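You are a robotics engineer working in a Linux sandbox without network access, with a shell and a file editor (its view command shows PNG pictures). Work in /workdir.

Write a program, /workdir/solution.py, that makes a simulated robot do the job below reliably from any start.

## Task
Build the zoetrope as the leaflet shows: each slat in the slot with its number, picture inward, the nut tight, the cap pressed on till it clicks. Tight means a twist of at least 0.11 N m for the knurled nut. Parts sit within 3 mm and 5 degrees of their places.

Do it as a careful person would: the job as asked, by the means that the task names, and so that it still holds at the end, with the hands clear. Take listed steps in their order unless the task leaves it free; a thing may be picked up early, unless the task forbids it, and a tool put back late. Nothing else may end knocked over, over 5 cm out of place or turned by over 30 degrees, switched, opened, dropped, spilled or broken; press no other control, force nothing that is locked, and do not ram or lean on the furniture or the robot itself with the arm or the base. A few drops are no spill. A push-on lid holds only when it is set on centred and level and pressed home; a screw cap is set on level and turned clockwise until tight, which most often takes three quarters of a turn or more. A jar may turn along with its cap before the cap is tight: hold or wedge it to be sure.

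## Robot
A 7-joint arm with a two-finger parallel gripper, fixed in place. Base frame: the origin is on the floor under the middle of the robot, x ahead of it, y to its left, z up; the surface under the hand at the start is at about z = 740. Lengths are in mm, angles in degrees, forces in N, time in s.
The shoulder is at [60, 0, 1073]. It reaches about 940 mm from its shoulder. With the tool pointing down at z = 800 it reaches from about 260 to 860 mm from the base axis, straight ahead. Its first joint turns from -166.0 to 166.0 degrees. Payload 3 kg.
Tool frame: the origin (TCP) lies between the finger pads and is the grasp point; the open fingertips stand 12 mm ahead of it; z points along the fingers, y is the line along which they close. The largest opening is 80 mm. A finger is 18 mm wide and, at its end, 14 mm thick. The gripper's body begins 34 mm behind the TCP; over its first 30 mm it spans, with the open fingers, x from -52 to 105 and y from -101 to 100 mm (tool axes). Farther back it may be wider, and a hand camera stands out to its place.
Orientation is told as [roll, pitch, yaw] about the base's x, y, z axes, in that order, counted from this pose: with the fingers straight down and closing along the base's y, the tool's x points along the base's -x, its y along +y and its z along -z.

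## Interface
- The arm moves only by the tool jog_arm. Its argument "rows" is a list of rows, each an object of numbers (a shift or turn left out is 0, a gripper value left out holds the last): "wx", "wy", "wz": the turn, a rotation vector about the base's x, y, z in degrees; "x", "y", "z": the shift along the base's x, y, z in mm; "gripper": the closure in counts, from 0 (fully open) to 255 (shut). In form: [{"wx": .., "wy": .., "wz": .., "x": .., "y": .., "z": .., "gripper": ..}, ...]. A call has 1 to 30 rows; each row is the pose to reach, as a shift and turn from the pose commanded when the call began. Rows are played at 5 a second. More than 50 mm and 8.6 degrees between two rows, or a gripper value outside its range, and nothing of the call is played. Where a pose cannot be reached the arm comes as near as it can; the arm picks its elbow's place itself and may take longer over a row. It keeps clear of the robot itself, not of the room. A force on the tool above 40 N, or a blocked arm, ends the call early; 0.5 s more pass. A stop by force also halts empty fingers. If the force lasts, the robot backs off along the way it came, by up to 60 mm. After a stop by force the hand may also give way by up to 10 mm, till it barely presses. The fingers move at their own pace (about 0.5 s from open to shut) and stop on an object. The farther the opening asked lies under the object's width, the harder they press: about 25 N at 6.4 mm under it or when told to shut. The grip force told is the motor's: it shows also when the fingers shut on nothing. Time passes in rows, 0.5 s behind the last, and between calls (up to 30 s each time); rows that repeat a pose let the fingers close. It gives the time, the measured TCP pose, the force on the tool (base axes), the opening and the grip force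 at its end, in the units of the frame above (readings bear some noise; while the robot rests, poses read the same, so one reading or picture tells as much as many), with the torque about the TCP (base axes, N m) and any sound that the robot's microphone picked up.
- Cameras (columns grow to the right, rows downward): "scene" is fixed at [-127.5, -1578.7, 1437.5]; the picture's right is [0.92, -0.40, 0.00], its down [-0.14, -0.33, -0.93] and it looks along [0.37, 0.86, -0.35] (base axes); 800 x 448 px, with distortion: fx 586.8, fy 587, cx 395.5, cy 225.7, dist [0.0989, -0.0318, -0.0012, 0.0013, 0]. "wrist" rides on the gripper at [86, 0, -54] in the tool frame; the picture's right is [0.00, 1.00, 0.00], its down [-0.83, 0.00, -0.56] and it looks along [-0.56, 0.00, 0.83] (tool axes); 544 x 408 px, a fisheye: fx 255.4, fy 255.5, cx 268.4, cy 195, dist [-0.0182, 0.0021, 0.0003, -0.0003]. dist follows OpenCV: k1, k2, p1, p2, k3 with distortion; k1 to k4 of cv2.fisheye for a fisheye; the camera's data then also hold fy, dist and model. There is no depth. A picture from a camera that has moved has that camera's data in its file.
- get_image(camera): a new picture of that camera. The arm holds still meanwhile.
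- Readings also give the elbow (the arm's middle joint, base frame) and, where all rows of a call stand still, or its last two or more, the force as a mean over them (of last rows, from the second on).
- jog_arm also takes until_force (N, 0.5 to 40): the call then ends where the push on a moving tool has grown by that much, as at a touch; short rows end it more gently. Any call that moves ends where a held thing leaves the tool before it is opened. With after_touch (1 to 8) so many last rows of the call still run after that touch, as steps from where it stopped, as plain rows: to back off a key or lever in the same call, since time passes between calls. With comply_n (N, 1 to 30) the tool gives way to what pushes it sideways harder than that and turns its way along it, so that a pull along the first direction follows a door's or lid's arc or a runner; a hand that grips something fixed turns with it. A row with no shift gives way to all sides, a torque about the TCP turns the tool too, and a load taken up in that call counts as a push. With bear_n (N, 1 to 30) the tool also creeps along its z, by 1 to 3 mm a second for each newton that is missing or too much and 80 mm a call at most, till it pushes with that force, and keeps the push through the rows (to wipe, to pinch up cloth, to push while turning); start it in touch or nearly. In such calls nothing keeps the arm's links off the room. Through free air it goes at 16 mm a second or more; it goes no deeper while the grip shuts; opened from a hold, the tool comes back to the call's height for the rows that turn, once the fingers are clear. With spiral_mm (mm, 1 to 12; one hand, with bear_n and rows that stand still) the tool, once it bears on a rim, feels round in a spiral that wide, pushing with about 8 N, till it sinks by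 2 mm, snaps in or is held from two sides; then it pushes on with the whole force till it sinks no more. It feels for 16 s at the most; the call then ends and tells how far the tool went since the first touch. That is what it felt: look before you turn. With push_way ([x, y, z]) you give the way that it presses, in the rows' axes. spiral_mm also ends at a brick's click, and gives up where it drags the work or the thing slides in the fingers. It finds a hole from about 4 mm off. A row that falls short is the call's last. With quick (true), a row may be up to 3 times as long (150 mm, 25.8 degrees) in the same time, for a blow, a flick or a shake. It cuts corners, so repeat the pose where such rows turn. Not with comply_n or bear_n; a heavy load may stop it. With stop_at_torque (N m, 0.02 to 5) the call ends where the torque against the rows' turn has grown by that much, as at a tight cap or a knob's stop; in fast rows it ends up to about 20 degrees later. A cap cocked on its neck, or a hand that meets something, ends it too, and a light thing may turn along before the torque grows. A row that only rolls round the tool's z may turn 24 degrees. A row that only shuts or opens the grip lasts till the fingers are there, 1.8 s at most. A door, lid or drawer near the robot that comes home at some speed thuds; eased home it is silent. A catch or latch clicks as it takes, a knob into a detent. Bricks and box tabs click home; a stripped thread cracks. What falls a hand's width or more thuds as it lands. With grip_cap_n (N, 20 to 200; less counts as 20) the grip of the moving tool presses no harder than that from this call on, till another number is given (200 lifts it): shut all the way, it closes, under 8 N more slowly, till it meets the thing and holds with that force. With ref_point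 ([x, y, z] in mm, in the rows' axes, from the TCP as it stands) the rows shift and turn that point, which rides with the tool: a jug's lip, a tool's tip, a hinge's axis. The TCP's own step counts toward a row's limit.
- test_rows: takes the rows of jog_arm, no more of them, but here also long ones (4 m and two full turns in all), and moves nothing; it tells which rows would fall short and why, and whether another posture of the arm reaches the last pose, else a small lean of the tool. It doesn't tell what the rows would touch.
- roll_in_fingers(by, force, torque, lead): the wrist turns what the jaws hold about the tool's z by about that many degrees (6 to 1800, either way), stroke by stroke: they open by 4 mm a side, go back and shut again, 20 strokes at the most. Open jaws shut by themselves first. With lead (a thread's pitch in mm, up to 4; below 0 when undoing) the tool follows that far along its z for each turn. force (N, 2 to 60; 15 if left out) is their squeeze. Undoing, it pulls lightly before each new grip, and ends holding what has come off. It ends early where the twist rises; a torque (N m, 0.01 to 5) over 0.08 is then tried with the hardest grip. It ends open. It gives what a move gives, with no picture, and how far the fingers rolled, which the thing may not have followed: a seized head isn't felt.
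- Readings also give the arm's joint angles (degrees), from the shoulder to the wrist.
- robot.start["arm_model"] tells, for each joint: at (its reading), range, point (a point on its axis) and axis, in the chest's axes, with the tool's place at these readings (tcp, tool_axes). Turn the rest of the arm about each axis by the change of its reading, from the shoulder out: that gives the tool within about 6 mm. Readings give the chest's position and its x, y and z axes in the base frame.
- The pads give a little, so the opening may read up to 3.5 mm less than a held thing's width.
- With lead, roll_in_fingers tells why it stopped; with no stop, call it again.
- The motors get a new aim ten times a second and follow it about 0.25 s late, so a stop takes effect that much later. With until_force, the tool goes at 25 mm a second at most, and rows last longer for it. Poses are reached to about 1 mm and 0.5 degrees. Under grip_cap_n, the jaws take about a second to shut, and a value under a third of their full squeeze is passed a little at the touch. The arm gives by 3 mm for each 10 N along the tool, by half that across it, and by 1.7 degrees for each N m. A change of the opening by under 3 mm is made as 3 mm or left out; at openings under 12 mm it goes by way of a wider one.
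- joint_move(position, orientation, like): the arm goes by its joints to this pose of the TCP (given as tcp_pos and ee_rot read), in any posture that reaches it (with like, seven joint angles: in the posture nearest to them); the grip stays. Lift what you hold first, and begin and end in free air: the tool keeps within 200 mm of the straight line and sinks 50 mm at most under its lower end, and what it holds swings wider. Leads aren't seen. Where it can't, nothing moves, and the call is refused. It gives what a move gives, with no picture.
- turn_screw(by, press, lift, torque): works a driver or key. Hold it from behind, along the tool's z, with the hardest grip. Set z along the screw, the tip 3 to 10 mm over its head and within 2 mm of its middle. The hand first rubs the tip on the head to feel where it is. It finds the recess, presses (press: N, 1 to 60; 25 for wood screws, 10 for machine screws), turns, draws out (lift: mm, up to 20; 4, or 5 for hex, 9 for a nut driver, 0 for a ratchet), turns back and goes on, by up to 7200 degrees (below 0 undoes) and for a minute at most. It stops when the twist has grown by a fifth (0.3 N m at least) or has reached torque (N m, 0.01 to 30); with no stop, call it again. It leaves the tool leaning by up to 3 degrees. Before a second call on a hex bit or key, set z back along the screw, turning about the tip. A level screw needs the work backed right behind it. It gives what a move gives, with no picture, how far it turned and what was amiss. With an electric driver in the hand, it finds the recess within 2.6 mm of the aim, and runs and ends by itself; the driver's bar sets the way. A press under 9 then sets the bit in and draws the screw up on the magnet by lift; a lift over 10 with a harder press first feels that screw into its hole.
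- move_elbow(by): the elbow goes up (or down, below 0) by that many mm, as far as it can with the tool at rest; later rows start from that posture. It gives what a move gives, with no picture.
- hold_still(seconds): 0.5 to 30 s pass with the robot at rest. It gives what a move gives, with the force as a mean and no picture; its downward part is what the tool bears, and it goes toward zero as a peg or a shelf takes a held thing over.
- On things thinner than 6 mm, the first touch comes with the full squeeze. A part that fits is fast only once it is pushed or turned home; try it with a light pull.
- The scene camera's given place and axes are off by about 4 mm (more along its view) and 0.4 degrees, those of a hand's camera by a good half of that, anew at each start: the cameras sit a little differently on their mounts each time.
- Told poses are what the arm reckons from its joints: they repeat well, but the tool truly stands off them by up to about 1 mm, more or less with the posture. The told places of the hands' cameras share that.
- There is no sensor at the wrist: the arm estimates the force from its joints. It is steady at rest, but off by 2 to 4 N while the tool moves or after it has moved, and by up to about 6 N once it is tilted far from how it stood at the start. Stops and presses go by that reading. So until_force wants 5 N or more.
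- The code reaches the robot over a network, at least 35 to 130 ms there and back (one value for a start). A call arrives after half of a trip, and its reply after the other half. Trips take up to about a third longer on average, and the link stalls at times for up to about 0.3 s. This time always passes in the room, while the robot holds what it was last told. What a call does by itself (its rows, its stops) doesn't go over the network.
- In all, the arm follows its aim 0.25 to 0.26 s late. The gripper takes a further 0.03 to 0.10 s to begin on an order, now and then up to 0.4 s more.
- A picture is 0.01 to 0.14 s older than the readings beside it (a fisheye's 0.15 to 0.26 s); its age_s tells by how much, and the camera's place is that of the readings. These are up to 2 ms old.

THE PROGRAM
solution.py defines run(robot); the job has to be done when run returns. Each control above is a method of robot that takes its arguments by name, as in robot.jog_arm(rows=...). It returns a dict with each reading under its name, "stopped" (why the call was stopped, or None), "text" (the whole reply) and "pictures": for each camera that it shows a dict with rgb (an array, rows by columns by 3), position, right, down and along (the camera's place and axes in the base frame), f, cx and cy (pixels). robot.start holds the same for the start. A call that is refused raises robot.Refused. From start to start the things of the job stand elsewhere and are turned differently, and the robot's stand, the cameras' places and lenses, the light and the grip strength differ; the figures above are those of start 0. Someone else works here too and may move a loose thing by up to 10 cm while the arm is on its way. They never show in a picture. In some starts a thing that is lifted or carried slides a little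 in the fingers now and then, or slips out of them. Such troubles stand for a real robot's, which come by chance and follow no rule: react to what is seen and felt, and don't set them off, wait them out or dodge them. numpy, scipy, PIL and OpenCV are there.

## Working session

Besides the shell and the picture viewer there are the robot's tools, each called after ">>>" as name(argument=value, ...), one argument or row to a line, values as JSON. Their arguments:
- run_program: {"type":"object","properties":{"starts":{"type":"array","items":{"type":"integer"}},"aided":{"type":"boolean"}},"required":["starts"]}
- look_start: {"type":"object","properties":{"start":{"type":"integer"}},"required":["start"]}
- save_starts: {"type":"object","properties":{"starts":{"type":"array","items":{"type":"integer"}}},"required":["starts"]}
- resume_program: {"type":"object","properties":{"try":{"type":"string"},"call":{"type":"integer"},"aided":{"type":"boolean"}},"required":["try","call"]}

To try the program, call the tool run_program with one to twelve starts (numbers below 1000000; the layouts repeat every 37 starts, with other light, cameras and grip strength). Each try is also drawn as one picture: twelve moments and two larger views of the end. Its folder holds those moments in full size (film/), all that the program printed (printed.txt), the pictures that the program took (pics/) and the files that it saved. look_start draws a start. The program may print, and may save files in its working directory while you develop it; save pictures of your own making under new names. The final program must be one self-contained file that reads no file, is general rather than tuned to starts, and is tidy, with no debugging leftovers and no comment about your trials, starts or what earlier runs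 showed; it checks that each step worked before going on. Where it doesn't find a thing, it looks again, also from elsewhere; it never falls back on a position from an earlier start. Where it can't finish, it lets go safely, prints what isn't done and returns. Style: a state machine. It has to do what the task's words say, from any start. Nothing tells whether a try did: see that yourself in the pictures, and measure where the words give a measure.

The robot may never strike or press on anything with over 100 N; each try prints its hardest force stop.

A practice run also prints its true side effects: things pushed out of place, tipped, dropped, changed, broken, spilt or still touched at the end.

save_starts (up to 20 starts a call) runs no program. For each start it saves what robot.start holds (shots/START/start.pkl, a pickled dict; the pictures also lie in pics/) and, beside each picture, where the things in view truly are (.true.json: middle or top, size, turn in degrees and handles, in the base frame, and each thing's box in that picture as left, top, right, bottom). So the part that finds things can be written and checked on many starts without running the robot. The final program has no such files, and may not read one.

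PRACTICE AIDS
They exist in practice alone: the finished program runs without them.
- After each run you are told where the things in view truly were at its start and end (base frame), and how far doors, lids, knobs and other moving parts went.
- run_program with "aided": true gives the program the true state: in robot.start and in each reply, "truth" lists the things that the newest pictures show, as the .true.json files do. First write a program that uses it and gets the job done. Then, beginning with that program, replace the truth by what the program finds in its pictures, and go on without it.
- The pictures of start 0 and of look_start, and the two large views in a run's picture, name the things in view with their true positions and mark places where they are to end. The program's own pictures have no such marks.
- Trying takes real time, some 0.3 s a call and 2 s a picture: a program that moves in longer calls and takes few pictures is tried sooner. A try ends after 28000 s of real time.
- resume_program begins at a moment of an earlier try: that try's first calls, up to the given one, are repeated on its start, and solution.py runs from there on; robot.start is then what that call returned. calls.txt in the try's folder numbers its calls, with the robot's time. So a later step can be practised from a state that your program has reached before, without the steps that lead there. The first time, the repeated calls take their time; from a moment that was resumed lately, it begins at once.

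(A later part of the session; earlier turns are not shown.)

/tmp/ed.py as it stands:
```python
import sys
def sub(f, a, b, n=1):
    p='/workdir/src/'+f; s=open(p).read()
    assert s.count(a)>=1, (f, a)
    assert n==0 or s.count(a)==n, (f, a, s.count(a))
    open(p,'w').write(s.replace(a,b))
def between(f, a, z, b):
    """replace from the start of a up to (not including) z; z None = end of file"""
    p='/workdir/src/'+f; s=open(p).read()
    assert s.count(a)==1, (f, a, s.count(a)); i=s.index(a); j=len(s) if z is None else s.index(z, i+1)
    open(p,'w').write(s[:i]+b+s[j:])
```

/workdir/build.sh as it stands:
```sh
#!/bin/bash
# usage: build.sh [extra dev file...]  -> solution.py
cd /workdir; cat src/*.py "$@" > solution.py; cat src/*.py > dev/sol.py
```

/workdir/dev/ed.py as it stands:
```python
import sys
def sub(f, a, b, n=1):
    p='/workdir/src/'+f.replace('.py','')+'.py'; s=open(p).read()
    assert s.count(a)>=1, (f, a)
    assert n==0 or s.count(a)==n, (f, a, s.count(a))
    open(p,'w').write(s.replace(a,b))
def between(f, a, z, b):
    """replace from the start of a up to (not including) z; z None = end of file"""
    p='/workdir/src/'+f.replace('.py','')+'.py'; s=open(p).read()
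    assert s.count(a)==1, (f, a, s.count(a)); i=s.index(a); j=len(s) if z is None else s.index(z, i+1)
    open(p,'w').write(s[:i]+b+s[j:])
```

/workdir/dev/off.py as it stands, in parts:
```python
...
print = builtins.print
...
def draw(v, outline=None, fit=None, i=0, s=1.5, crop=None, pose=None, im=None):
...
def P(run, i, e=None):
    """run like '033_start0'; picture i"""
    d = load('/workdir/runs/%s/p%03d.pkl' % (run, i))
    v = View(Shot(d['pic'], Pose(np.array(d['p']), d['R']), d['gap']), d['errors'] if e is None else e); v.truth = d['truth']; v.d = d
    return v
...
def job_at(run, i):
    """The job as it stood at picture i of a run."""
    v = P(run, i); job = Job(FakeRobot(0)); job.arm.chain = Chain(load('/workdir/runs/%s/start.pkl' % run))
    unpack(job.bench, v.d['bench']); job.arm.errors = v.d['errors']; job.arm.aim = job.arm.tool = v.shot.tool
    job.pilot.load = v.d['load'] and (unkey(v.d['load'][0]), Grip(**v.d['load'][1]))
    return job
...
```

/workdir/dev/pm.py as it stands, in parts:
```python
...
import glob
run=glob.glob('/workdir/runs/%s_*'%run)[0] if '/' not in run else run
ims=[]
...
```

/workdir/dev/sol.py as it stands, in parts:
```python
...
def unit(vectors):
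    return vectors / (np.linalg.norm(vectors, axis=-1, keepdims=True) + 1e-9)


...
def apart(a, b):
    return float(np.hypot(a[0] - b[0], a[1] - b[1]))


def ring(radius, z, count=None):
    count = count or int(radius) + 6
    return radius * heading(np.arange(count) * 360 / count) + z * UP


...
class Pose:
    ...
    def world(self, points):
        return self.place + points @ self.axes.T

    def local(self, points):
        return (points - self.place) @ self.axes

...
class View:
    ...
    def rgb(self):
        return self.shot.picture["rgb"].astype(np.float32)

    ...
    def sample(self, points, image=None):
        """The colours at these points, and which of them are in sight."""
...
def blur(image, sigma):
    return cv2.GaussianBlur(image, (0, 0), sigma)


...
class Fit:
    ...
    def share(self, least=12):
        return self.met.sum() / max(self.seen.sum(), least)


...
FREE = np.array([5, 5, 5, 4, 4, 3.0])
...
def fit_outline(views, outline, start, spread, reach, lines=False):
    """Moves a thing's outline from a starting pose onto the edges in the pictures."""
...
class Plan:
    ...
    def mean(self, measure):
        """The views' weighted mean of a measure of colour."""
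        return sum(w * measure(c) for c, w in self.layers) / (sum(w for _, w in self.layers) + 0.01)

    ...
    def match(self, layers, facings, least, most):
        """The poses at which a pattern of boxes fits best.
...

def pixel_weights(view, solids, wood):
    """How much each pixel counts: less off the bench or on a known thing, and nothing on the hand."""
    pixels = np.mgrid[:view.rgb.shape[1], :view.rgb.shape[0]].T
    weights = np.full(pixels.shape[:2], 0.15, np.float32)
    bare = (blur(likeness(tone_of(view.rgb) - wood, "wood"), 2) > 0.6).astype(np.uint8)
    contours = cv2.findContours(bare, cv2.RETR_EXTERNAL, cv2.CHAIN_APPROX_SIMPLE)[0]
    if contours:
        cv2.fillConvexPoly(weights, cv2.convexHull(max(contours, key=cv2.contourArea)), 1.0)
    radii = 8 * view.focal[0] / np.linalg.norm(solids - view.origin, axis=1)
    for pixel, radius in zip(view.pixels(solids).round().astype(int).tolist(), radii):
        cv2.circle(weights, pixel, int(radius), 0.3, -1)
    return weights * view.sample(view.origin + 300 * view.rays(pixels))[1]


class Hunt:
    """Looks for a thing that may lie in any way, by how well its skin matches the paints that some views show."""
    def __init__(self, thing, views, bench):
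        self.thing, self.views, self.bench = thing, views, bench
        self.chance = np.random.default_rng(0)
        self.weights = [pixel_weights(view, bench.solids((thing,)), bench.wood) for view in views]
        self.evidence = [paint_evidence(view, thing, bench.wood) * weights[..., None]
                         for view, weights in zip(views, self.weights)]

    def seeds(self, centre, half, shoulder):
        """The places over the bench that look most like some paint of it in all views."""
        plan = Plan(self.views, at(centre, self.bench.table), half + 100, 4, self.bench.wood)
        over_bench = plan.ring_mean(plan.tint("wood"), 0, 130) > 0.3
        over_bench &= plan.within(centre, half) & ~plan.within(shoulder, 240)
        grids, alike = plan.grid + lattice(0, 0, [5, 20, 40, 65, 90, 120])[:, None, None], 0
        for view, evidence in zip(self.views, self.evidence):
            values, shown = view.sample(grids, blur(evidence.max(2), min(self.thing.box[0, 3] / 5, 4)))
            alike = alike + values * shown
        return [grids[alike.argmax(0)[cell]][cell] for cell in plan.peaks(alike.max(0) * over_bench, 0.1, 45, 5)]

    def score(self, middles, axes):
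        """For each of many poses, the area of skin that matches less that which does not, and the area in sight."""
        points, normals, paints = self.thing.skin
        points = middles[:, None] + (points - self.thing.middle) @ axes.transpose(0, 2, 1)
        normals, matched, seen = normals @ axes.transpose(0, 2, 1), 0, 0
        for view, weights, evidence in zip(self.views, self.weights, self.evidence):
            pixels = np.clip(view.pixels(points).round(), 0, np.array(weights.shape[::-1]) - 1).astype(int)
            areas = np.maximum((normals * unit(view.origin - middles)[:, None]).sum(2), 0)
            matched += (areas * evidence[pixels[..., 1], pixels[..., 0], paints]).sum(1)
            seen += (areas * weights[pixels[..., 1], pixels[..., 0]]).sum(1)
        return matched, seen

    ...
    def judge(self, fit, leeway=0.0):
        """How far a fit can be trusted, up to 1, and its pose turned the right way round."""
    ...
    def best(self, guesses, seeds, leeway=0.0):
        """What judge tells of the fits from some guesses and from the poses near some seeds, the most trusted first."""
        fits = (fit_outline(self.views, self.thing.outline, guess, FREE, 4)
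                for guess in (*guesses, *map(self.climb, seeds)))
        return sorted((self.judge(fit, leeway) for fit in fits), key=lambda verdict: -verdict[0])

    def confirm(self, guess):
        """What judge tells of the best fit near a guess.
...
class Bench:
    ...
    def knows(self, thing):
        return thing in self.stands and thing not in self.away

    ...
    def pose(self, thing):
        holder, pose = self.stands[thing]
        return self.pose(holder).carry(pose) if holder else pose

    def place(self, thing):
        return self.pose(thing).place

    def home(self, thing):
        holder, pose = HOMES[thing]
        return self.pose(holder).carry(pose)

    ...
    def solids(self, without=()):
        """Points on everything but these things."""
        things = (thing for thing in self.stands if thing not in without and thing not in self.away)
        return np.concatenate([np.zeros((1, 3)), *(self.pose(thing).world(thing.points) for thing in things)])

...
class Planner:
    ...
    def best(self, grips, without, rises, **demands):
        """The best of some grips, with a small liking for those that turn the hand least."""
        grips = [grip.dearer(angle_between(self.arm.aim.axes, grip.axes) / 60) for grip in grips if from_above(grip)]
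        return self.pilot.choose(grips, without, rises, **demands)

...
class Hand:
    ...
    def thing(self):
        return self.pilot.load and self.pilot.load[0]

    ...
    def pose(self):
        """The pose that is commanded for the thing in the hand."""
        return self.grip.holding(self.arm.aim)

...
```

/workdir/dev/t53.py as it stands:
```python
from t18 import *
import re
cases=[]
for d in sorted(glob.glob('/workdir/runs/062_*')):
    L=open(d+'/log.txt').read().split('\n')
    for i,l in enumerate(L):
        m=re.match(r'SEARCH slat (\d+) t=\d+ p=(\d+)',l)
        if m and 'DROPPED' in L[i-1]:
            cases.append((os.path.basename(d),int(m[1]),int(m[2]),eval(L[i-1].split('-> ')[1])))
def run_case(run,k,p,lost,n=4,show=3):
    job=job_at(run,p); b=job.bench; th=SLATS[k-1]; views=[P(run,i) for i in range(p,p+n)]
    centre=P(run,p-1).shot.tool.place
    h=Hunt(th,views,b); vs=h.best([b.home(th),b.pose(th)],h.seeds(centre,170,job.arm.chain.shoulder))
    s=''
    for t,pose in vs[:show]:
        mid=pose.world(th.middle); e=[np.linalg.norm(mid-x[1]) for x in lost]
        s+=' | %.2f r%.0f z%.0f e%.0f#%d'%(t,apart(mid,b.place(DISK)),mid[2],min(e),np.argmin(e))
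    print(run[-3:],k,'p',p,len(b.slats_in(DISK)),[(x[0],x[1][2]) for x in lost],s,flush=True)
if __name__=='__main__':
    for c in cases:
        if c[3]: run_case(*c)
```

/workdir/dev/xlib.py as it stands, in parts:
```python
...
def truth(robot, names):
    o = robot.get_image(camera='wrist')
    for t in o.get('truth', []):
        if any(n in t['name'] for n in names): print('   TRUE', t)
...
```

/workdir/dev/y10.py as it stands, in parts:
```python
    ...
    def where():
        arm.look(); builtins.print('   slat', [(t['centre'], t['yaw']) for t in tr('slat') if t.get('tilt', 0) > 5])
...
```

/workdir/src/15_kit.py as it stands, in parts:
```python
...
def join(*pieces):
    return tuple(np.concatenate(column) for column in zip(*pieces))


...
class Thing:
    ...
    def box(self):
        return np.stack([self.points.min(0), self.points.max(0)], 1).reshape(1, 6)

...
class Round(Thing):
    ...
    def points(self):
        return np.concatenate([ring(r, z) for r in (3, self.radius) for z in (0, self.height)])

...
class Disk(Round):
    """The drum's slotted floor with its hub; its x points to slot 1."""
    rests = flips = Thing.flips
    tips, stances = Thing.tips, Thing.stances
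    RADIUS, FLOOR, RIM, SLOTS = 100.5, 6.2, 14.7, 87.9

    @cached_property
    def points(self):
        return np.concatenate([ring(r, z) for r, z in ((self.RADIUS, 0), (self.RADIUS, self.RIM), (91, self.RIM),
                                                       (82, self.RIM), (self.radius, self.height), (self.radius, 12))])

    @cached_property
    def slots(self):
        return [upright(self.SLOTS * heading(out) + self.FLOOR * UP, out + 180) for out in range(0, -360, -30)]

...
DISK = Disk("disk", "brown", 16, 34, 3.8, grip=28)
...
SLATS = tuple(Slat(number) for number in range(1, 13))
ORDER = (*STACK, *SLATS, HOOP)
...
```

```bash
cd /workdir/dev; grep -l "040" *.py; cat t18.py off.py; ls ../runs | sed 's/_start.*//' | uniq -c | tr '\n' ' '; df -h /workdir | tail -1
```

```text
drops.py
t13.py
from off import *
import time
def job_state(run, call):
    d = load('/workdir/runs/%s/state_%04d.pkl' % (run, call)); job = Job(FakeRobot(0)); job.arm.chain = job.pilot.chain = Chain(load('/workdir/runs/%s/start.pkl' % run))
    job.planner = Planner(job.arm, job.bench)
    unpack(job.bench, d['bench']); job.arm.errors = d['errors']; job.arm.aim = job.arm.tool = Pose(*d['aim']); job.thing = unkey(d['thing'])
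    job.pilot.load = d['load'] and (unkey(d['load'][0]), Grip(**d['load'][1]))
    return job
def why(job, thing):
    b, pl = job.bench, job.planner.pilot
    pose = b.pose(thing); ground = max(b.table, pose.world(thing.points)[:, 2].min()); solids = b.solids((thing,))
    print(thing.name, pose.world(thing.middle), pose.axes)
    c = Counter(); rows = []
    for g0 in thing.grips:
        g = pose.carry(g0).over(ground)
        if not from_above(g): continue
        way = [g.backed(r) for r in (0, thing.rise)]
        sp = [bool(pl.chain.spans(w)) for w in way]
        room = [round(pl.room(p, solids), 1) for p in (*way, way[0].backed(45), way[0].backed(90))]
        re = [pl.reaches([w], solids) for w in way]
        rows.append((g0.true, round(g0.cost), round(180 - g.tilt), sp, room, re))
    for r in rows[:: max(1, len(rows) // 24)]: print('  ', r)
if __name__ == '__main__':
    for run, call in (('042_start13', 467), ('042_start13', 595)):
        job = job_state(run, call); why(job, job.thing)
import sys, os, builtins; sys.path.insert(0,'/workdir/dev')
os.chdir('/workdir/tmp')
exec(open('/workdir/dev/sol.py').read() + open('/workdir/dev/rec.py').read().split('def _rec_look')[0])
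print = builtins.print
from vu import load, save, mont, plane
import glob
np.set_printoptions(precision=2, suppress=True, linewidth=170)
def S(f):
    d = load(f); return Shot(d['pic'], Pose(np.array(d['p']), d['R']), d['gap'])
def draw(v, outline=None, fit=None, i=0, s=1.5, crop=None, pose=None, im=None):
    if im is None: im = cv2.resize(v.shot.picture['rgb'], None, fx=s, fy=s, interpolation=cv2.INTER_CUBIC)
    if outline is None: return im
    pose = pose or fit.pose
    pts, _, shows = outline(pose.local(v.origin))
    Q = (v.pixels(pose.world(pts)) + .5) * s - .5
    for p, a, g in zip(Q, fit.seen[i] if fit else shows, fit.met[i] if fit else shows):
        if a: cv2.circle(im, tuple(p.round().astype(int)), 1, (0, 255, 0) if g else (0, 0, 255), -1)
    if crop:
        c = Q.mean(0).astype(int); im = np.pad(im, ((crop, crop), (crop, crop), (0, 0)))[max(c[1], 0):c[1] + 2 * crop, max(c[0], 0):c[0] + 2 * crop]
    return im
def out(ims, cols, f='a'): save('/workdir/tmp/%s.png' % f, mont(ims, cols))
T = load('/workdir/data/T.pkl')
def true(s, n):
    k = [k for k in T[s] if n in k]
    return T[s][k[0]] if k else []
def surv(s):
    f = '/workdir/data/%d/cal.pkl' % s
    e, t = load(f) if os.path.exists(f) else (np.zeros(9), 740.0)
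    return [View(S(f), e) for f in ['/workdir/data/%d/s%d.pkl' % (s, k) for k in range(11)] if os.path.exists(f)], t
def P(run, i, e=None):
    """run like '033_start0'; picture i"""
    d = load('/workdir/runs/%s/p%03d.pkl' % (run, i))
    v = View(Shot(d['pic'], Pose(np.array(d['p']), d['R']), d['gap']), d['errors'] if e is None else e); v.truth = d['truth']; v.d = d
    return v
class FakeRobot:
    def __init__(self, s): self.start = load('/workdir/shots/%d/start.pkl' % (s % 37))
def job_at(run, i):
    """The job as it stood at picture i of a run."""
    v = P(run, i); job = Job(FakeRobot(0)); job.arm.chain = Chain(load('/workdir/runs/%s/start.pkl' % run))
    unpack(job.bench, v.d['bench']); job.arm.errors = v.d['errors']; job.arm.aim = job.arm.tool = v.shot.tool
    job.pilot.load = v.d['load'] and (unkey(v.d['load'][0]), Grip(**v.d['load'][1]))
    return job
def layout(s):
    job = Job(FakeRobot(s)); unpack(job.bench, load('/workdir/data/%d/bench2.pkl' % s)); return job
      1 002       1 004       1 005       4 006      11 007      11 008      11 009       1 010       1 011       1 012       1 013       1 014       1 015       1 016       1 017       1 018       1 019       1 020       1 021       1 022       1 023       1 024       1 025       1 026       1 027       1 028       1 029       1 030       1 031       1 032       3 033       1 034       1 035       8 036       1 037       4 038      12 039      12 040       2 041       4 042       1 043      12 044       1 045       1 046       1 047       1 048       1 049       1 050       1 051      12 052      12 053      12 054       1 055       1 056      12 057      12 058      12 059      12 060      12 061       6 062 /dev/vda        252G   11G   71G  14% /
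```

```bash
cd /workdir/dev; cat drops.py t13.py | head -70; ls ../runs/040_start0 | head -5; ls ../runs/057_start148 | head; for r in 052 053 054 057 058 059 060 061; do echo $r $(cat ../runs/${r}_*/log.txt 2>/dev/null | grep -c FOUND); done
```

```text
from off import *
import re, ast
def drops():
    for d in sorted(glob.glob('/workdir/runs/040_start*'), key=lambda d:int(d.split('start')[1])):
        for l in open(d+'/log.txt'):
            m=re.match(r'DROP (\d+) (.*?) (\d+) (\d+) (\[.*?\]) ',l)
            if m: yield os.path.basename(d), unkey(int(m[1])), int(m[3]), int(m[4]), np.array(ast.literal_eval(m[5]))
from off import *
run='039_start5'; ims={}
for f in sorted(glob.glob('/workdir/runs/%s/p*.pkl'%run))[38:]:
    i=int(f[-7:-4]); job=job_at(run,i); b=job.bench; v=P(run,i); s=b.next
    if s in SLATS and not job.pilot.load and b.holder(s) in RACKS:
        try: pose=job.scout.check_slat(s,v)
        except Lost: continue
        z,y=np.mgrid[102:-6:-.25,-26:26:.25]
        ims[s.number]=v.sample(pose.world(np.stack([np.full_like(y,2.5),y,z],-1)))[0].astype(np.uint8)
job=job_at(run,79); v=P(run,79)
v=P('040_start28',38)
from drops import *
z,y=np.mgrid[102:-6:-.25,-26:26:.25]
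t=[t for t in v.truth if t['tilt']>80 and 'slat' in t['name']][0]; print(t)
best=None
for sgn in (1,-1):
  R=turn((t['yaw'])*UP); 
  pts=np.array(t['centre'])+[0,0,2.5]+y[...,None]*R[:,0]+sgn*(z[...,None]-48)*R[:,1]
  ims[20+sgn]=v.sample(pts)[0].astype(np.uint8)
for im in ims.values():
    for zz in range(0,100,10): cv2.line(im,(0,int((102-zz)*4)),(12,int((102-zz)*4)),(0,255,0),1)
out([ims[k] for k in sorted(ims)],7)
052 14
053 15
054 10
057 0
058 0
059 0
060 0
061 5ls: cannot access '../runs/040_start0': No such file or directory
```

```bash
cd /workdir/dev; cat > t54.py <<'EOF'
"""Regression set for the hunt: first four views of searches, against the truth."""
from t18 import *
import re, sys
def natural():
    for r in ('052','053','054','061'):
        for d in sorted(glob.glob('/workdir/runs/%s_*'%r)):
            L=open(d+'/log.txt').read().split('\n'); last=None
            for l in L:
                m=re.match(r'SEARCH (.*?) t=\d+ p=(\d+)',l)
                if m: last=(m[1],int(m[2]))
                m=re.match(r'\s+FOUND (\w+(?: \d+)?) (\w+) \[(.*?)\]',l)
                if m and last and last[0]==m[1]:
                    yield os.path.basename(d), [t for t in ORDER if t.name==m[1]][0], last[1], np.array(m[3].split(),float); last=None
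def one(run,th,p,mid):
    job=job_at(run,p); b=job.bench; views=[P(run,i) for i in range(p,p+4)]
    centre=np.mean([v.shot.tool.place for v in views],0)
    if apart(centre,mid)>170: return
    t0=time.time(); h=Hunt(th,views,b); vs=h.best([b.home(th),*([b.pose(th)] if th in b.stands else [])],h.seeds(centre,170,job.arm.chain.shoulder))
    e=[np.linalg.norm(pose.world(th.middle)-mid) for _,pose in vs]
    good=max([t for (t,_),x in zip(vs,e) if x<10]+[0]); bad=max([t for (t,_),x in zip(vs,e) if x>25]+[0])
    print(run,th.name,p,'good %.2f bad %.2f t%.0f'%(good,bad,time.time()-t0),'' if good>max(bad,.17) else '<<<',flush=True)
if __name__=='__main__':
    for c in natural():
        try: one(*c)
        except Exception as e: print(c[:3],'ERR',repr(e)[:80])
EOF
timeout 560 python t54.py > ../tmp/t54_old.txt 2>&1; cat ../tmp/t54_old.txt
```

```text
052_start114 cap 39 good 0.67 bad 0.35 t5 
052_start116 bearing 26 good 0.89 bad 0.24 t4 
052_start116 slat 11 83 good 0.81 bad 0.15 t4 
052_start116 slat 11 95 good 0.92 bad 0.27 t6 
052_start117 slat 8 66 good 0.72 bad 0.27 t4 
052_start120 hoop 95 good 0.82 bad 0.12 t4 
052_start120 hoop 112 good 0.66 bad 0.22 t4 
052_start120 hoop 129 good 0.86 bad 0.13 t4 
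052_start120 hoop 146 good 0.73 bad 0.13 t4 
052_start120 hoop 186 good 0.76 bad 0.13 t4 
052_start120 hoop 203 good 0.36 bad 0.14 t4 
052_start122 collar 32 good 0.84 bad 0.42 t3 
052_start123 slat 5 54 good 0.74 bad 0.29 t4 
052_start123 slat 8 73 good 0.65 bad 0.19 t4 
053_start124 hoop 90 good 0.75 bad 0.06 t4 
053_start126 slat 4 53 good 0.64 bad 0.28 t4 
053_start127 slat 6 58 good 0.71 bad 0.28 t3 
053_start128 nut 35 good 0.38 bad 0.00 t1 
053_start129 nut 35 good 0.61 bad -0.00 t2 
053_start129 nut 44 good 0.73 bad 0.00 t2 
053_start129 cap 57 good 0.68 bad -0.00 t1 
053_start130 column 23 good 0.51 bad 0.00 t1 
053_start130 cap 49 good 0.80 bad 0.07 t2 
053_start130 slat 5 79 good 0.14 bad 0.32 t4 <<<
053_start133 bearing 26 good 0.89 bad 0.46 t3 
053_start133 slat 1 52 good 0.59 bad 0.56 t4 
053_start134 nut 36 good 0.47 bad 0.35 t2 
053_start134 hoop 99 good 0.85 bad 0.17 t3 
053_start135 bearing 30 good 0.80 bad 0.45 t4 
054_start138 slat 3 49 good 0.63 bad 0.42 t4 
054_start138 slat 4 61 good 0.69 bad 0.36 t5 
054_start139 slat 4 51 good 0.62 bad 0.28 t4 
054_start139 slat 7 68 good 0.60 bad 0.09 t5 
054_start139 slat 8 80 good 0.61 bad 0.20 t5 
054_start140 slat 2 46 good 0.62 bad 0.55 t4 
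054_start145 slat 10 69 good 0.68 bad 0.00 t1 
054_start147 slat 8 68 good 0.64 bad 0.29 t5 
054_start147 slat 8 76 good 0.72 bad 0.26 t5 
054_start147 slat 8 84 good 0.70 bad 0.35 t5 
061_start183 hoop 100 good 0.78 bad 0.11 t5 
061_start192 slat 2 45 good 0.64 bad 0.21 t5 
061_start192 hoop 95 good 0.78 bad 0.08 t4 
061_start195 slat 6 57 good 0.69 bad 0.25 t4 
061_start199 slat 12 76 good 0.65 bad 0.27 t4 
```

```bash
cd /workdir/dev; cat > /tmp/e.py <<'EOF'
import sys; sys.path.insert(0,'/workdir/dev')
from ed import *
sub('65_hunt','''def pixel_weights(view, solids, wood):''','''def cover(view, solids, radius):
    """For each pixel, how far away the nearest ball is, of balls with this radius round these points."""
    depths, distances = np.full(view.rgb.shape[:2], np.inf), np.linalg.norm(solids - view.origin, axis=1)
    pixels = view.pixels(solids).round().astype(int).tolist()
    for i in np.argsort(-distances):
        cv2.circle(depths, pixels[i], int(radius * view.focal[0] / distances[i]), distances[i], -1)
    return depths


def pixel_weights(view, solids, wood):''')
sub('65_hunt','''    radii = 8 * view.focal[0] / np.linalg.norm(solids - view.origin, axis=1)
    for pixel, radius in zip(view.pixels(solids).round().astype(int).tolist(), radii):
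        cv2.circle(weights, pixel, int(radius), 0.3, -1)
''','''    weights[np.isfinite(cover(view, solids, 8))] = 0.3
''')
sub('65_hunt','''        self.weights = [pixel_weights(view, bench.solids((thing,)), bench.wood) for view in views]
''','''        solids = bench.solids((thing,))
        screens = np.r_[solids, bench.pose(DISK).world(Disk.face)] if bench.knows(DISK) else solids
        self.depths = [np.minimum(cover(view, screens, 5) + 12, 1e4).astype(np.float32) for view in views]
        self.weights = [pixel_weights(view, solids, bench.wood) for view in views]
''')
sub('65_hunt','''        for view, evidence in zip(self.views, self.evidence):
            values, shown = view.sample(grids, blur(evidence.max(2), min(self.thing.box[0, 3] / 5, 4)))
            alike = alike + values * shown
''','''        for view, depths, evidence in zip(self.views, self.depths, self.evidence):
            values, shown = view.sample(grids, blur(evidence.max(2), min(self.thing.box[0, 3] / 5, 4)))
            shown &= np.linalg.norm(grids - view.origin, axis=-1) < view.sample(grids, depths)[0]
            alike = alike + values * shown
''')
sub('65_hunt','''        for view, weights, evidence in zip(self.views, self.weights, self.evidence):
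            pixels = np.clip(view.pixels(points).round(), 0, np.array(weights.shape[::-1]) - 1).astype(int)
            areas = np.maximum((normals * unit(view.origin - middles)[:, None]).sum(2), 0)
            matched += (areas * evidence[pixels[..., 1], pixels[..., 0], paints]).sum(1)
            seen += (areas * weights[pixels[..., 1], pixels[..., 0]]).sum(1)
''','''        for view, depths, weights, evidence in zip(self.views, self.depths, self.weights, self.evidence):
            columns, rows = np.clip(view.pixels(points).round(), 0, np.array(weights.shape[::-1]) - 1).astype(int).T
            areas = np.maximum((normals * unit(view.origin - middles)[:, None]).sum(2), 0)
            areas *= np.linalg.norm(points - view.origin, axis=2) < depths[rows.T, columns.T]
            matched += (areas * evidence[rows.T, columns.T, paints]).sum(1)
            seen += (areas * weights[rows.T, columns.T]).sum(1)
''')
sub('15_kit','''    RADIUS, FLOOR, RIM, SLOTS = 100.5, 6.2, 14.7, 87.9
''','''    RADIUS, FLOOR, RIM, SLOTS = 100.5, 6.2, 14.7, 87.9
    face = np.concatenate([ring(radius, 6.2) for radius in range(20, 82, 6)])
''')
EOF
python /tmp/e.py; cd ..; ./build.sh dev/rec.py; cd dev; (timeout 560 python t54.py > ../tmp/t54_new.txt 2>&1 &) ; timeout 500 python t53.py | cut -c1-200; sleep 100; paste ../tmp/t54_old.txt <(sed 's/.*good/good/' ../tmp/t54_new.txt)
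```

```text
185 8 p 84 7 [('r=39', 816.0)]  | 0.44 r49 z815 e30#0 | 0.40 r46 z827 e35#0 | 0.35 r51 z821 e16#0
185 10 p 136 8 [('r=39', 816.0), ('r=64', 854.0)]  | 0.42 r50 z818 e42#1 | 0.36 r51 z820 e40#1 | 0.36 r35 z835 e24#0
193 5 p 55 4 [('r=48', 823.0)]  | 0.68 r48 z822 e1#0 | 0.68 r48 z822 e1#0 | 0.50 r47 z822 e2#0
193 7 p 96 5 [('r=97', 742.0), ('r=178', 742.0)]  | 0.86 r178 z741 e1#1 | 0.86 r178 z741 e1#1 | 0.33 r66 z809 e88#0
193 10 p 170 8 [('r=96', 742.0), ('r=120', 742.0)]  | 0.68 r120 z741 e1#1 | 0.36 r54 z827 e117#1 | 0.33 r54 z831 e119#1
194 2 p 59 1 [('r=39', 816.0)]  | 0.67 r40 z815 e1#0 | 0.67 r40 z815 e1#0 | 0.35 r54 z818 e15#0
194 6 p 79 4 [('r=40', 816.0), ('r=118', 754.0)]  | 0.56 r117 z752 e2#1 | 0.29 r52 z830 e29#0 | 0.29 r51 z817 e21#0
194 10 p 104 7 [('r=40', 816.0), ('r=118', 754.0), ('r=82', 861.0)]  | 0.38 r51 z838 e26#0 | 0.29 r63 z822 e47#0 | 0.26 r46 z838 e23#0
196 4 p 56 3 [('r=54', 823.0)]  | 0.53 r55 z819 e5#0 | 0.49 r55 z817 e7#0 | 0.37 r60 z823 e21#0
196 9 p 195 8 [('r=51', 834.0)]  | 0.33 r75 z813 e125#0 | 0.26 r57 z813 e22#0 | 0.26 r56 z816 e19#0
196 12 p 245 10 [('r=51', 834.0), ('r=53', 823.0)]  | 0.38 r32 z843 e23#0 | 0.38 r58 z825 e21#1 | 0.36 r30 z850 e27#0
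197 2 p 46 1 [('r=147', 742.0)]  | 0.62 r147 z741 e2#0 | 0.34 r72 z810 e224#0 | 0.31 r36 z821 e198#0
197 8 p 116 7 [('r=41', 816.0)]  | 0.64 r41 z816 e0#0 | 0.32 r49 z822 e31#0 | 0.31 r19 z834 e36#0
197 10 p 130 8 [('r=41', 816.0), ('r=41', 820.0)]  | 0.31 r43 z826 e6#1 | 0.29 r68 z812 e34#0 | 0.29 r52 z819 e43#1
198 3 p 49 2 [('r=120', 742.0)]  | 0.55 r120 z741 e1#0 | 0.53 r120 z741 e1#0 | 0.26 r73 z811 e203#0
198 9 p 75 7 [('r=120', 742.0), ('r=46', 822.0)]  | 0.34 r47 z826 e4#1 | 0.33 r49 z820 e3#1 | 0.26 r71 z812 e88#0
198 12 p 92 9 [('r=120', 742.0), ('r=52', 823.0), ('r=54', 823.0)]  | 0.38 r56 z822 e3#2 | 0.38 r56 z822 e3#2 | 0.32 r65 z824 e40#2
052_start114 cap 39 good 0.67 bad 0.35 t5 	good 0.67 bad 0.33 t7 
052_start116 bearing 26 good 0.89 bad 0.24 t4 	good 0.89 bad 0.42 t4 
052_start116 slat 11 83 good 0.81 bad 0.15 t4 	good 0.81 bad 0.20 t5 
052_start116 slat 11 95 good 0.92 bad 0.27 t6 	good 0.92 bad 0.29 t5 
052_start117 slat 8 66 good 0.72 bad 0.27 t4 	good 0.71 bad 0.29 t5 
052_start120 hoop 95 good 0.82 bad 0.12 t4 	good 0.82 bad 0.06 t6 
052_start120 hoop 112 good 0.66 bad 0.22 t4 	good 0.65 bad 0.16 t8 
052_start120 hoop 129 good 0.86 bad 0.13 t4 	good 0.85 bad 0.17 t7 
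052_start120 hoop 146 good 0.73 bad 0.13 t4 	good 0.72 bad 0.18 t8 
052_start120 hoop 186 good 0.76 bad 0.13 t4 	good 0.76 bad 0.00 t6 
052_start120 hoop 203 good 0.36 bad 0.14 t4 	good 0.36 bad 0.20 t7 
052_start122 collar 32 good 0.84 bad 0.42 t3 	good 0.84 bad 0.43 t5 
052_start123 slat 5 54 good 0.74 bad 0.29 t4 	good 0.40 bad 0.40 t5 
052_start123 slat 8 73 good 0.65 bad 0.19 t4 	good 0.65 bad 0.08 t6 
053_start124 hoop 90 good 0.75 bad 0.06 t4 	good 0.75 bad 0.00 t4 
053_start126 slat 4 53 good 0.64 bad 0.28 t4 	good 0.64 bad 0.38 t6 
053_start127 slat 6 58 good 0.71 bad 0.28 t3 	good 0.71 bad 0.29 t4 
053_start128 nut 35 good 0.38 bad 0.00 t1 	good 0.38 bad 0.00 t2 
053_start129 nut 35 good 0.61 bad -0.00 t2 	good 0.61 bad -0.00 t2 
053_start129 nut 44 good 0.73 bad 0.00 t2 	good 0.73 bad 0.00 t2 
053_start129 cap 57 good 0.68 bad -0.00 t1 	good 0.68 bad -0.00 t2 
053_start130 column 23 good 0.51 bad 0.00 t1 	good 0.51 bad 0.00 t2 
053_start130 cap 49 good 0.80 bad 0.07 t2 	good 0.80 bad 0.20 t3 
053_start130 slat 5 79 good 0.14 bad 0.32 t4 <<<	good 0.15 bad 0.31 t7 <<<
053_start133 bearing 26 good 0.89 bad 0.46 t3 	good 0.89 bad 0.43 t5 
053_start133 slat 1 52 good 0.59 bad 0.56 t4 	good 0.59 bad 0.55 t6 
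053_start134 nut 36 good 0.47 bad 0.35 t2 	good 0.47 bad 0.33 t4 
053_start134 hoop 99 good 0.85 bad 0.17 t3 	good 0.85 bad 0.18 t3 
053_start135 bearing 30 good 0.80 bad 0.45 t4 	good 0.80 bad 0.41 t4 
054_start138 slat 3 49 good 0.63 bad 0.42 t4 	good 0.63 bad 0.20 t5 
054_start138 slat 4 61 good 0.69 bad 0.36 t5 	good 0.69 bad 0.56 t6 
054_start139 slat 4 51 good 0.62 bad 0.28 t4 	good 0.60 bad 0.29 t4 
054_start139 slat 7 68 good 0.60 bad 0.09 t5 	good 0.66 bad 0.09 t5 
054_start139 slat 8 80 good 0.61 bad 0.20 t5 	good 0.66 bad 0.14 t6 
054_start140 slat 2 46 good 0.62 bad 0.55 t4 	good 0.61 bad 0.55 t6 
054_start145 slat 10 69 good 0.68 bad 0.00 t1 	good 0.68 bad 0.00 t4 
054_start147 slat 8 68 good 0.64 bad 0.29 t5 	good 0.64 bad 0.28 t5 
054_start147 slat 8 76 good 0.72 bad 0.26 t5 	good 0.72 bad 0.27 t5 
054_start147 slat 8 84 good 0.70 bad 0.35 t5 	good 0.70 bad 0.35 t5 
061_start183 hoop 100 good 0.78 bad 0.11 t5 	good 0.78 bad 0.00 t3 
061_start192 slat 2 45 good 0.64 bad 0.21 t5 	good 0.61 bad 0.51 t5 
061_start192 hoop 95 good 0.78 bad 0.08 t4 	good 0.78 bad 0.00 t1 
061_start195 slat 6 57 good 0.69 bad 0.25 t4 	good 0.69 bad 0.38 t4 
061_start199 slat 12 76 good 0.65 bad 0.27 t4 	
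```

```bash
cd /workdir/dev; cat > t55.py <<'EOF'
from t54 import *
for run,th,p,mid in natural():
    if (run[-3:],p) not in (('123',54),('138',61),('192',45),('133',52),('140',46),('130',79)): continue
    job=job_at(run,p); b=job.bench; views=[P(run,i) for i in range(p,p+4)]
    centre=np.mean([v.shot.tool.place for v in views],0)
    h=Hunt(th,views,b); seeds=h.seeds(centre,170,job.arm.chain.shoulder); vs=h.best([b.home(th),b.pose(th)],seeds)
    print(run,th.name,mid,'r%.0f'%apart(mid,b.place(DISK)),[round(np.linalg.norm(s-mid)) for s in seeds])
    for t,pose in vs[:3]:
        m=pose.world(th.middle); ma,se=h.score(m[None],pose.axes[None])
        near=min((np.linalg.norm(b.pose(o).world(o.middle)-m),o.name) for o in ORDER if o is not th and b.knows(o))
        print('   %.2f'%t,m.round(),'r%.0f'%apart(m,b.place(DISK)),'tilt %.0f e%.0f'%(pose.tilt,np.linalg.norm(m-mid)),'matched %.0f seen %.0f'%(ma[0],se[0]),'near %.0f %s'%near)
EOF
timeout 300 python t55.py
```

```text
052_start123 slat 5 [479. 534. 794.] r236 [38, 153, 101, 116, 119]
   0.40 [479. 535. 796.] r237 tilt 1 e2 matched 1283 seen 2418 near 52 slat 9
   0.40 [459. 553. 819.] r245 tilt 92 e37 matched 1454 seen 2868 near 35 slat 9
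   0.17 [483. 673. 767.] r367 tilt 103 e142 matched 880 seen 2945 near 114 slat 9
053_start130 slat 5 [397. 671. 794.] r323 [36, 75, 169, 114, 83]
   0.31 [379. 690. 819.] r342 tilt 87 e36 matched 883 seen 2075 near 37 slat 9
   0.17 [482. 687. 761.] r350 tilt 78 e92 matched 941 seen 2856 near 130 slat 9
   0.15 [396. 671. 803.] r323 tilt 1 e10 matched 447 seen 2243 near 52 slat 9
053_start133 slat 1 [571. 372. 794.] r215 [37, 168, 141, 171, 111]
   0.59 [571. 372. 793.] r214 tilt 0 e1 matched 1764 seen 2318 near 52 slat 12
   0.55 [590. 351. 821.] r238 tilt 89 e38 matched 1433 seen 2507 near 36 slat 8
   0.28 [407. 454. 813.] r48 tilt 99 e184 matched 2332 seen 4459 near 49 bearing
054_start138 slat 4 [285. 667. 793.] r316 [37, 171, 40, 92, 56]
   0.69 [285. 668. 792.] r317 tilt 0 e2 matched 1915 seen 2619 near 52 slat 11
   0.56 [306. 651. 819.] r298 tilt 89 e37 matched 1668 seen 2561 near 37 slat 9
   0.35 [325. 635. 819.] r280 tilt 92 e58 matched 1635 seen 2261 near 26 slat 9
054_start140 slat 2 [243. 830. 742.] r426 [35, 14, 86, 221, 148]
   0.61 [243. 830. 742.] r427 tilt 91 e1 matched 10210 seen 10922 near 79 slat 7
   0.61 [243. 830. 742.] r427 tilt 91 e1 matched 10211 seen 10923 near 79 slat 7
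   0.55 [265. 399. 869.] r88 tilt 179 e450 matched 312 seen 505 near 50 slat 1
061_start192 slat 2 [276. 690. 796.] r364 [35, 73, 180, 177, 131]
   0.61 [275. 690. 796.] r365 tilt 24 e1 matched 1757 seen 2368 near 41 slat 7
   0.51 [346. 635. 819.] r275 tilt 89 e92 matched 1086 seen 1827 near 36 slat 4
   0.39 [368. 619. 821.] r248 tilt 90 e119 matched 1128 seen 1805 near 28 slat 4
```

```bash
cd /workdir/dev; cat > /tmp/e.py <<'EOF'
import sys; sys.path.insert(0,'/workdir/dev')
from ed import *
sub('65_hunt','''            columns, rows = np.clip(view.pixels(points).round(), 0, np.array(weights.shape[::-1]) - 1).astype(int).T
            areas = np.maximum((normals * unit(view.origin - middles)[:, None]).sum(2), 0)
            areas *= np.linalg.norm(points - view.origin, axis=2) < depths[rows.T, columns.T]
            matched += (areas * evidence[rows.T, columns.T, paints]).sum(1)
            seen += (areas * weights[rows.T, columns.T]).sum(1)
''','''            pixels = np.clip(view.pixels(points).round(), 0, np.array(weights.shape[::-1]) - 1).astype(int)
            columns, rows = np.moveaxis(pixels, -1, 0)
            areas = np.maximum((normals * unit(view.origin - middles)[:, None]).sum(2), 0)
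            hidden = np.linalg.norm(points - view.origin, axis=2) > depths[rows, columns]
            matched += (areas * np.where(hidden, -0.05, evidence[rows, columns, paints])).sum(1)
            seen += (areas * np.where(hidden, 0.2, weights[rows, columns])).sum(1)
''')
EOF
python /tmp/e.py; cd ..; ./build.sh dev/rec.py; cd dev; (timeout 560 python t54.py > ../tmp/t54_new.txt 2>&1 &) ; timeout 500 python t53.py | cut -c1-200; sleep 120; paste ../tmp/t54_old.txt <(sed 's/.*good/good/' ../tmp/t54_new.txt) | grep slat
```

```text
185 8 p 84 7 [('r=39', 816.0)]  | 0.37 r44 z826 e34#0 | 0.37 r55 z828 e32#0 | 0.35 r44 z826 e20#0
185 10 p 136 8 [('r=39', 816.0), ('r=64', 854.0)]  | 0.35 r34 z844 e29#0 | 0.35 r37 z845 e30#0 | 0.33 r34 z844 e29#0
193 5 p 55 4 [('r=48', 823.0)]  | 0.69 r48 z822 e1#0 | 0.68 r48 z822 e1#0 | 0.68 r48 z822 e1#0
193 7 p 96 5 [('r=97', 742.0), ('r=178', 742.0)]  | 0.86 r178 z741 e1#1 | 0.86 r178 z741 e1#1 | 0.22 r81 z836 e200#0
193 10 p 170 8 [('r=96', 742.0), ('r=120', 742.0)]  | 0.68 r120 z741 e1#1 | 0.19 r53 z830 e119#1 | 0.15 r39 z834 e131#0
194 2 p 59 1 [('r=39', 816.0)]  | 0.67 r40 z815 e1#0 | 0.67 r40 z815 e1#0 | 0.29 r46 z828 e14#0
194 6 p 79 4 [('r=40', 816.0), ('r=118', 754.0)]  | 0.59 r117 z753 e2#1 | 0.49 r54 z816 e31#0 | 0.29 r51 z817 e21#0
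194 10 p 104 7 [('r=40', 816.0), ('r=118', 754.0), ('r=82', 861.0)]  | 0.47 r82 z864 e3#2 | 0.36 r51 z838 e26#0 | 0.31 r47 z837 e22#0
196 4 p 56 3 [('r=54', 823.0)]  | 0.74 r54 z822 e2#0 | 0.73 r54 z822 e2#0 | 0.36 r57 z825 e11#0
196 9 p 195 8 [('r=51', 834.0)]  | 0.30 r58 z816 e20#0 | 0.29 r56 z815 e20#0 | 0.28 r54 z817 e18#0
196 12 p 245 10 [('r=51', 834.0), ('r=53', 823.0)]  | 0.48 r33 z845 e22#0 | 0.41 r32 z841 e22#0 | 0.33 r28 z847 e29#0
197 2 p 46 1 [('r=147', 742.0)]  | 0.60 r147 z741 e2#0 | 0.26 r69 z813 e221#0 | 0.20 r32 z820 e194#0
197 8 p 116 7 [('r=41', 816.0)]  | 0.65 r41 z816 e0#0 | 0.36 r47 z830 e15#0 | 0.31 r52 z821 e36#0
197 10 p 130 8 [('r=41', 816.0), ('r=41', 820.0)]  | 0.31 r62 z815 e35#0 | 0.30 r51 z828 e73#1 | 0.30 r44 z829 e25#1
198 3 p 49 2 [('r=120', 742.0)]  | 0.53 r120 z741 e1#0 | 0.53 r120 z741 e1#0 | 0.22 r70 z811 e201#0
198 9 p 75 7 [('r=120', 742.0), ('r=46', 822.0)]  | 0.35 r48 z826 e5#1 | 0.32 r49 z816 e7#1 | 0.30 r48 z819 e4#1
198 12 p 92 9 [('r=120', 742.0), ('r=52', 823.0), ('r=54', 823.0)]  | 0.41 r56 z822 e2#2 | 0.32 r65 z824 e38#2 | 0.30 r28 z858 e53#1
052_start116 slat 11 83 good 0.81 bad 0.15 t4 	good 0.81 bad 0.14 t6 
052_start116 slat 11 95 good 0.92 bad 0.27 t6 	good 0.92 bad 0.38 t6 
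052_start117 slat 8 66 good 0.72 bad 0.27 t4 	good 0.72 bad 0.30 t7 
052_start123 slat 5 54 good 0.74 bad 0.29 t4 	good 0.38 bad 0.36 t5 
052_start123 slat 8 73 good 0.65 bad 0.19 t4 	good 0.65 bad 0.08 t5 
053_start126 slat 4 53 good 0.64 bad 0.28 t4 	good 0.64 bad 0.37 t7 
053_start127 slat 6 58 good 0.71 bad 0.28 t3 	good 0.71 bad 0.25 t4 
053_start130 slat 5 79 good 0.14 bad 0.32 t4 <<<	good 0.14 bad 0.31 t5 <<<
053_start133 slat 1 52 good 0.59 bad 0.56 t4 	good 0.59 bad 0.34 t6 
054_start138 slat 3 49 good 0.63 bad 0.42 t4 	good 0.63 bad 0.36 t7 
054_start138 slat 4 61 good 0.69 bad 0.36 t5 	good 0.69 bad 0.54 t7 
054_start139 slat 4 51 good 0.62 bad 0.28 t4 	good 0.59 bad 0.25 t6 
054_start139 slat 7 68 good 0.60 bad 0.09 t5 	good 0.66 bad 0.09 t6 
054_start139 slat 8 80 good 0.61 bad 0.20 t5 	good 0.64 bad 0.09 t6 
054_start140 slat 2 46 good 0.62 bad 0.55 t4 	good 0.61 bad 0.55 t6 
054_start145 slat 10 69 good 0.68 bad 0.00 t1 	good 0.68 bad -0.00 t4 
054_start147 slat 8 68 good 0.64 bad 0.29 t5 	good 0.64 bad 0.20 t5 
054_start147 slat 8 76 good 0.72 bad 0.26 t5 	good 0.72 bad 0.23 t5 
054_start147 slat 8 84 good 0.70 bad 0.35 t5 	good 0.70 bad 0.35 t6 
061_start192 slat 2 45 good 0.64 bad 0.21 t5 	good 0.64 bad 0.41 t6 
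061_start195 slat 6 57 good 0.69 bad 0.25 t4 	good 0.69 bad 0.37 t5 
061_start199 slat 12 76 good 0.65 bad 0.27 t4 	good 0.64 bad 0.37 t6 
```

```bash
cd /workdir/dev; cat > t56.py <<'EOF'
"""confirm stage on natural cases and the clash count"""
from t54 import *
def clash(b,th,pose):
    pts=np.concatenate([b.pose(s).world(s.points) for s in SLATS if s is not th and b.knows(s)])
    return int((abs(pose.local(pts)-th.middle)<[2.5,17,45]).all(1).sum())
for run,th,p,mid in natural():
    if th not in SLATS: continue
    job=job_at(run,p); b=job.bench; views=[P(run,i) for i in range(p,p+4)]
    centre=np.mean([v.shot.tool.place for v in views],0)
    h=Hunt(th,views,b); seeds=h.seeds(centre,170,job.arm.chain.shoulder); vs=h.best([b.home(th),b.pose(th)],seeds)
    s=' '.join('%.2f/e%.0f/c%d'%(t,np.linalg.norm(pose.world(th.middle)-mid),clash(b,th,pose)) for t,pose in vs[:3])
    good=min(vs,key=lambda v:np.linalg.norm(v[1].world(th.middle)-mid))[1]
    v2=[P(run,i) for i in range(p+4,p+9)]
    t,pose=Hunt(th,v2,b).confirm(good)
    print(run,th.name,s,'| confirm %.2f e%.0f c%d'%(t,np.linalg.norm(pose.world(th.middle)-mid),clash(b,th,pose)),flush=True)
EOF
timeout 550 python t56.py; for r in 052 053 054 061; do grep -h -A1 confirm ../runs/${r}_*/log.txt | grep -B1 "FOUND slat" | grep confirm | cut -c1-16 | tr '\n' ' '; done
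```

```text
052_start116 slat 11 0.81/e1/c0 0.79/e1/c0 0.14/e199/c0 | confirm 0.74 e0 c0
052_start116 slat 11 0.92/e1/c0 0.92/e1/c0 0.38/e214/c27 | confirm 0.90 e0 c0
052_start117 slat 8 0.72/e1/c0 0.30/e176/c16 0.11/e7/c0 | confirm 0.32 e0 c0
052_start123 slat 5 0.38/e2/c0 0.36/e38/c25 0.13/e117/c0 | confirm 0.67 e3 c0
052_start123 slat 8 0.65/e0/c0 0.65/e0/c0 0.08/e137/c0 | confirm 0.62 e0 c0
053_start126 slat 4 0.64/e1/c0 0.37/e28/c10 0.18/e92/c0 | confirm 0.64 e1 c0
053_start127 slat 6 0.71/e2/c0 0.25/e34/c7 0.23/e32/c9 | confirm 0.65 e2 c0
053_start130 slat 5 0.31/e36/c22 0.17/e74/c0 0.15/e86/c0 | confirm 0.67 e3 c0
053_start133 slat 1 0.59/e1/c0 0.34/e27/c18 0.25/e181/c0 | confirm 0.60 e1 c0
054_start138 slat 3 0.63/e2/c0 0.36/e157/c45 0.20/e47/c10 | confirm 0.61 e2 c0
054_start138 slat 4 0.69/e2/c0 0.54/e36/c12 0.41/e57/c16 | confirm 0.68 e2 c0
054_start139 slat 4 0.59/e1/c4 0.25/e57/c23 0.12/e44/c25 | confirm 0.68 e0 c3
054_start139 slat 7 0.66/e6/c0 0.47/e3/c0 0.09/e174/c0 | confirm 0.60 e5 c0
054_start139 slat 8 0.64/e2/c0 0.61/e2/c0 0.09/e277/c0 | confirm 0.67 e2 c0
   confirm 0.84     confirm 0.91     confirm 0.75     confirm 0.68     confirm 0.66     confirm 0.62     confirm 0.63     confirm 0.68     confirm 0.60     confirm 0.62     confirm 0.67     confirm 0.68     confirm 0.63     confirm 0.65     confirm 0.66     confirm 0.75     confirm 0.75     confirm 0.79     confirm 0.82     confirm 0.64     confirm 0.66     confirm 0.66  Traceback (most recent call last):
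  File "/workdir/dev/t56.py", line 13, in <module>
    v2=[P(run,i) for i in range(p+4,p+9)]
        ~^^^^^^^
  File "/workdir/dev/off.py", line 32, in P
    d = load('/workdir/runs/%s/p%03d.pkl' % (run, i))
  File "/workdir/dev/vu.py", line 2, in load
    def load(f): return pickle.load(open(f,'rb'))
                                    ~~~~^^^^^^^^
FileNotFoundError: [Errno 2] No such file or directory: '/workdir/runs/054_start140/p054.pkl'
```

```bash
cd /workdir/dev; cat > t57.py <<'EOF'
from t54 import *
for run,th,p,mid in natural():
    if run!='052_start117': continue
    job=job_at(run,p); b=job.bench; views=[P(run,i) for i in range(p,p+4)]
    centre=np.mean([v.shot.tool.place for v in views],0)
    h=Hunt(th,views,b); seeds=h.seeds(centre,170,job.arm.chain.shoulder); vs=h.best([b.home(th),b.pose(th)],seeds)
    good=vs[0][1]; v2=[P(run,i) for i in range(p+4,p+9)]
    h=Hunt(th,v2,b); fit=fit_outline(v2,th.outline,good,FREE,4); print(mid,good.tilt,fit.share(60),h.score(fit.pose.world(th.middle)[None],fit.pose.axes[None]),h.judge(fit)[0])
    out([draw(v,th.outline,fit,i,s=2,crop=200) for i,v in enumerate(v2)],3)
EOF
timeout 550 python t57.py; grep -A6 "SEARCH slat 8" ../runs/052_start117/log.txt | head -12
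```

```text
[697. 322. 796.] 12.415961833938079 0.6510416666666666 (array([1129.43]), array([3843.65])) 0.3187579016563697
SEARCH slat 8 t=916 p=66 c=508
   hunt p70 0.72 0.28 0.21 0.13 0.11 0.08 0.04 [696. 322. 796.] tilt 12 true tilt 12 err [-1. -0. -2.]
   hunt p74 0.75 0.75 0.75 0.75 [697. 322. 796.] tilt 13 true tilt 12 err [-0.  0. -2.]
   confirm 0.75 [697. 322. 796.] tilt 13 true tilt 12 err [-0.  0. -2.]
   FOUND slat 8 None [697. 322. 796.] tilt 13 true tilt 12 err [-0.  0. -2.]
   slow SEARCH 8
FETCH slat 8 t=959 p=74 c=535
```

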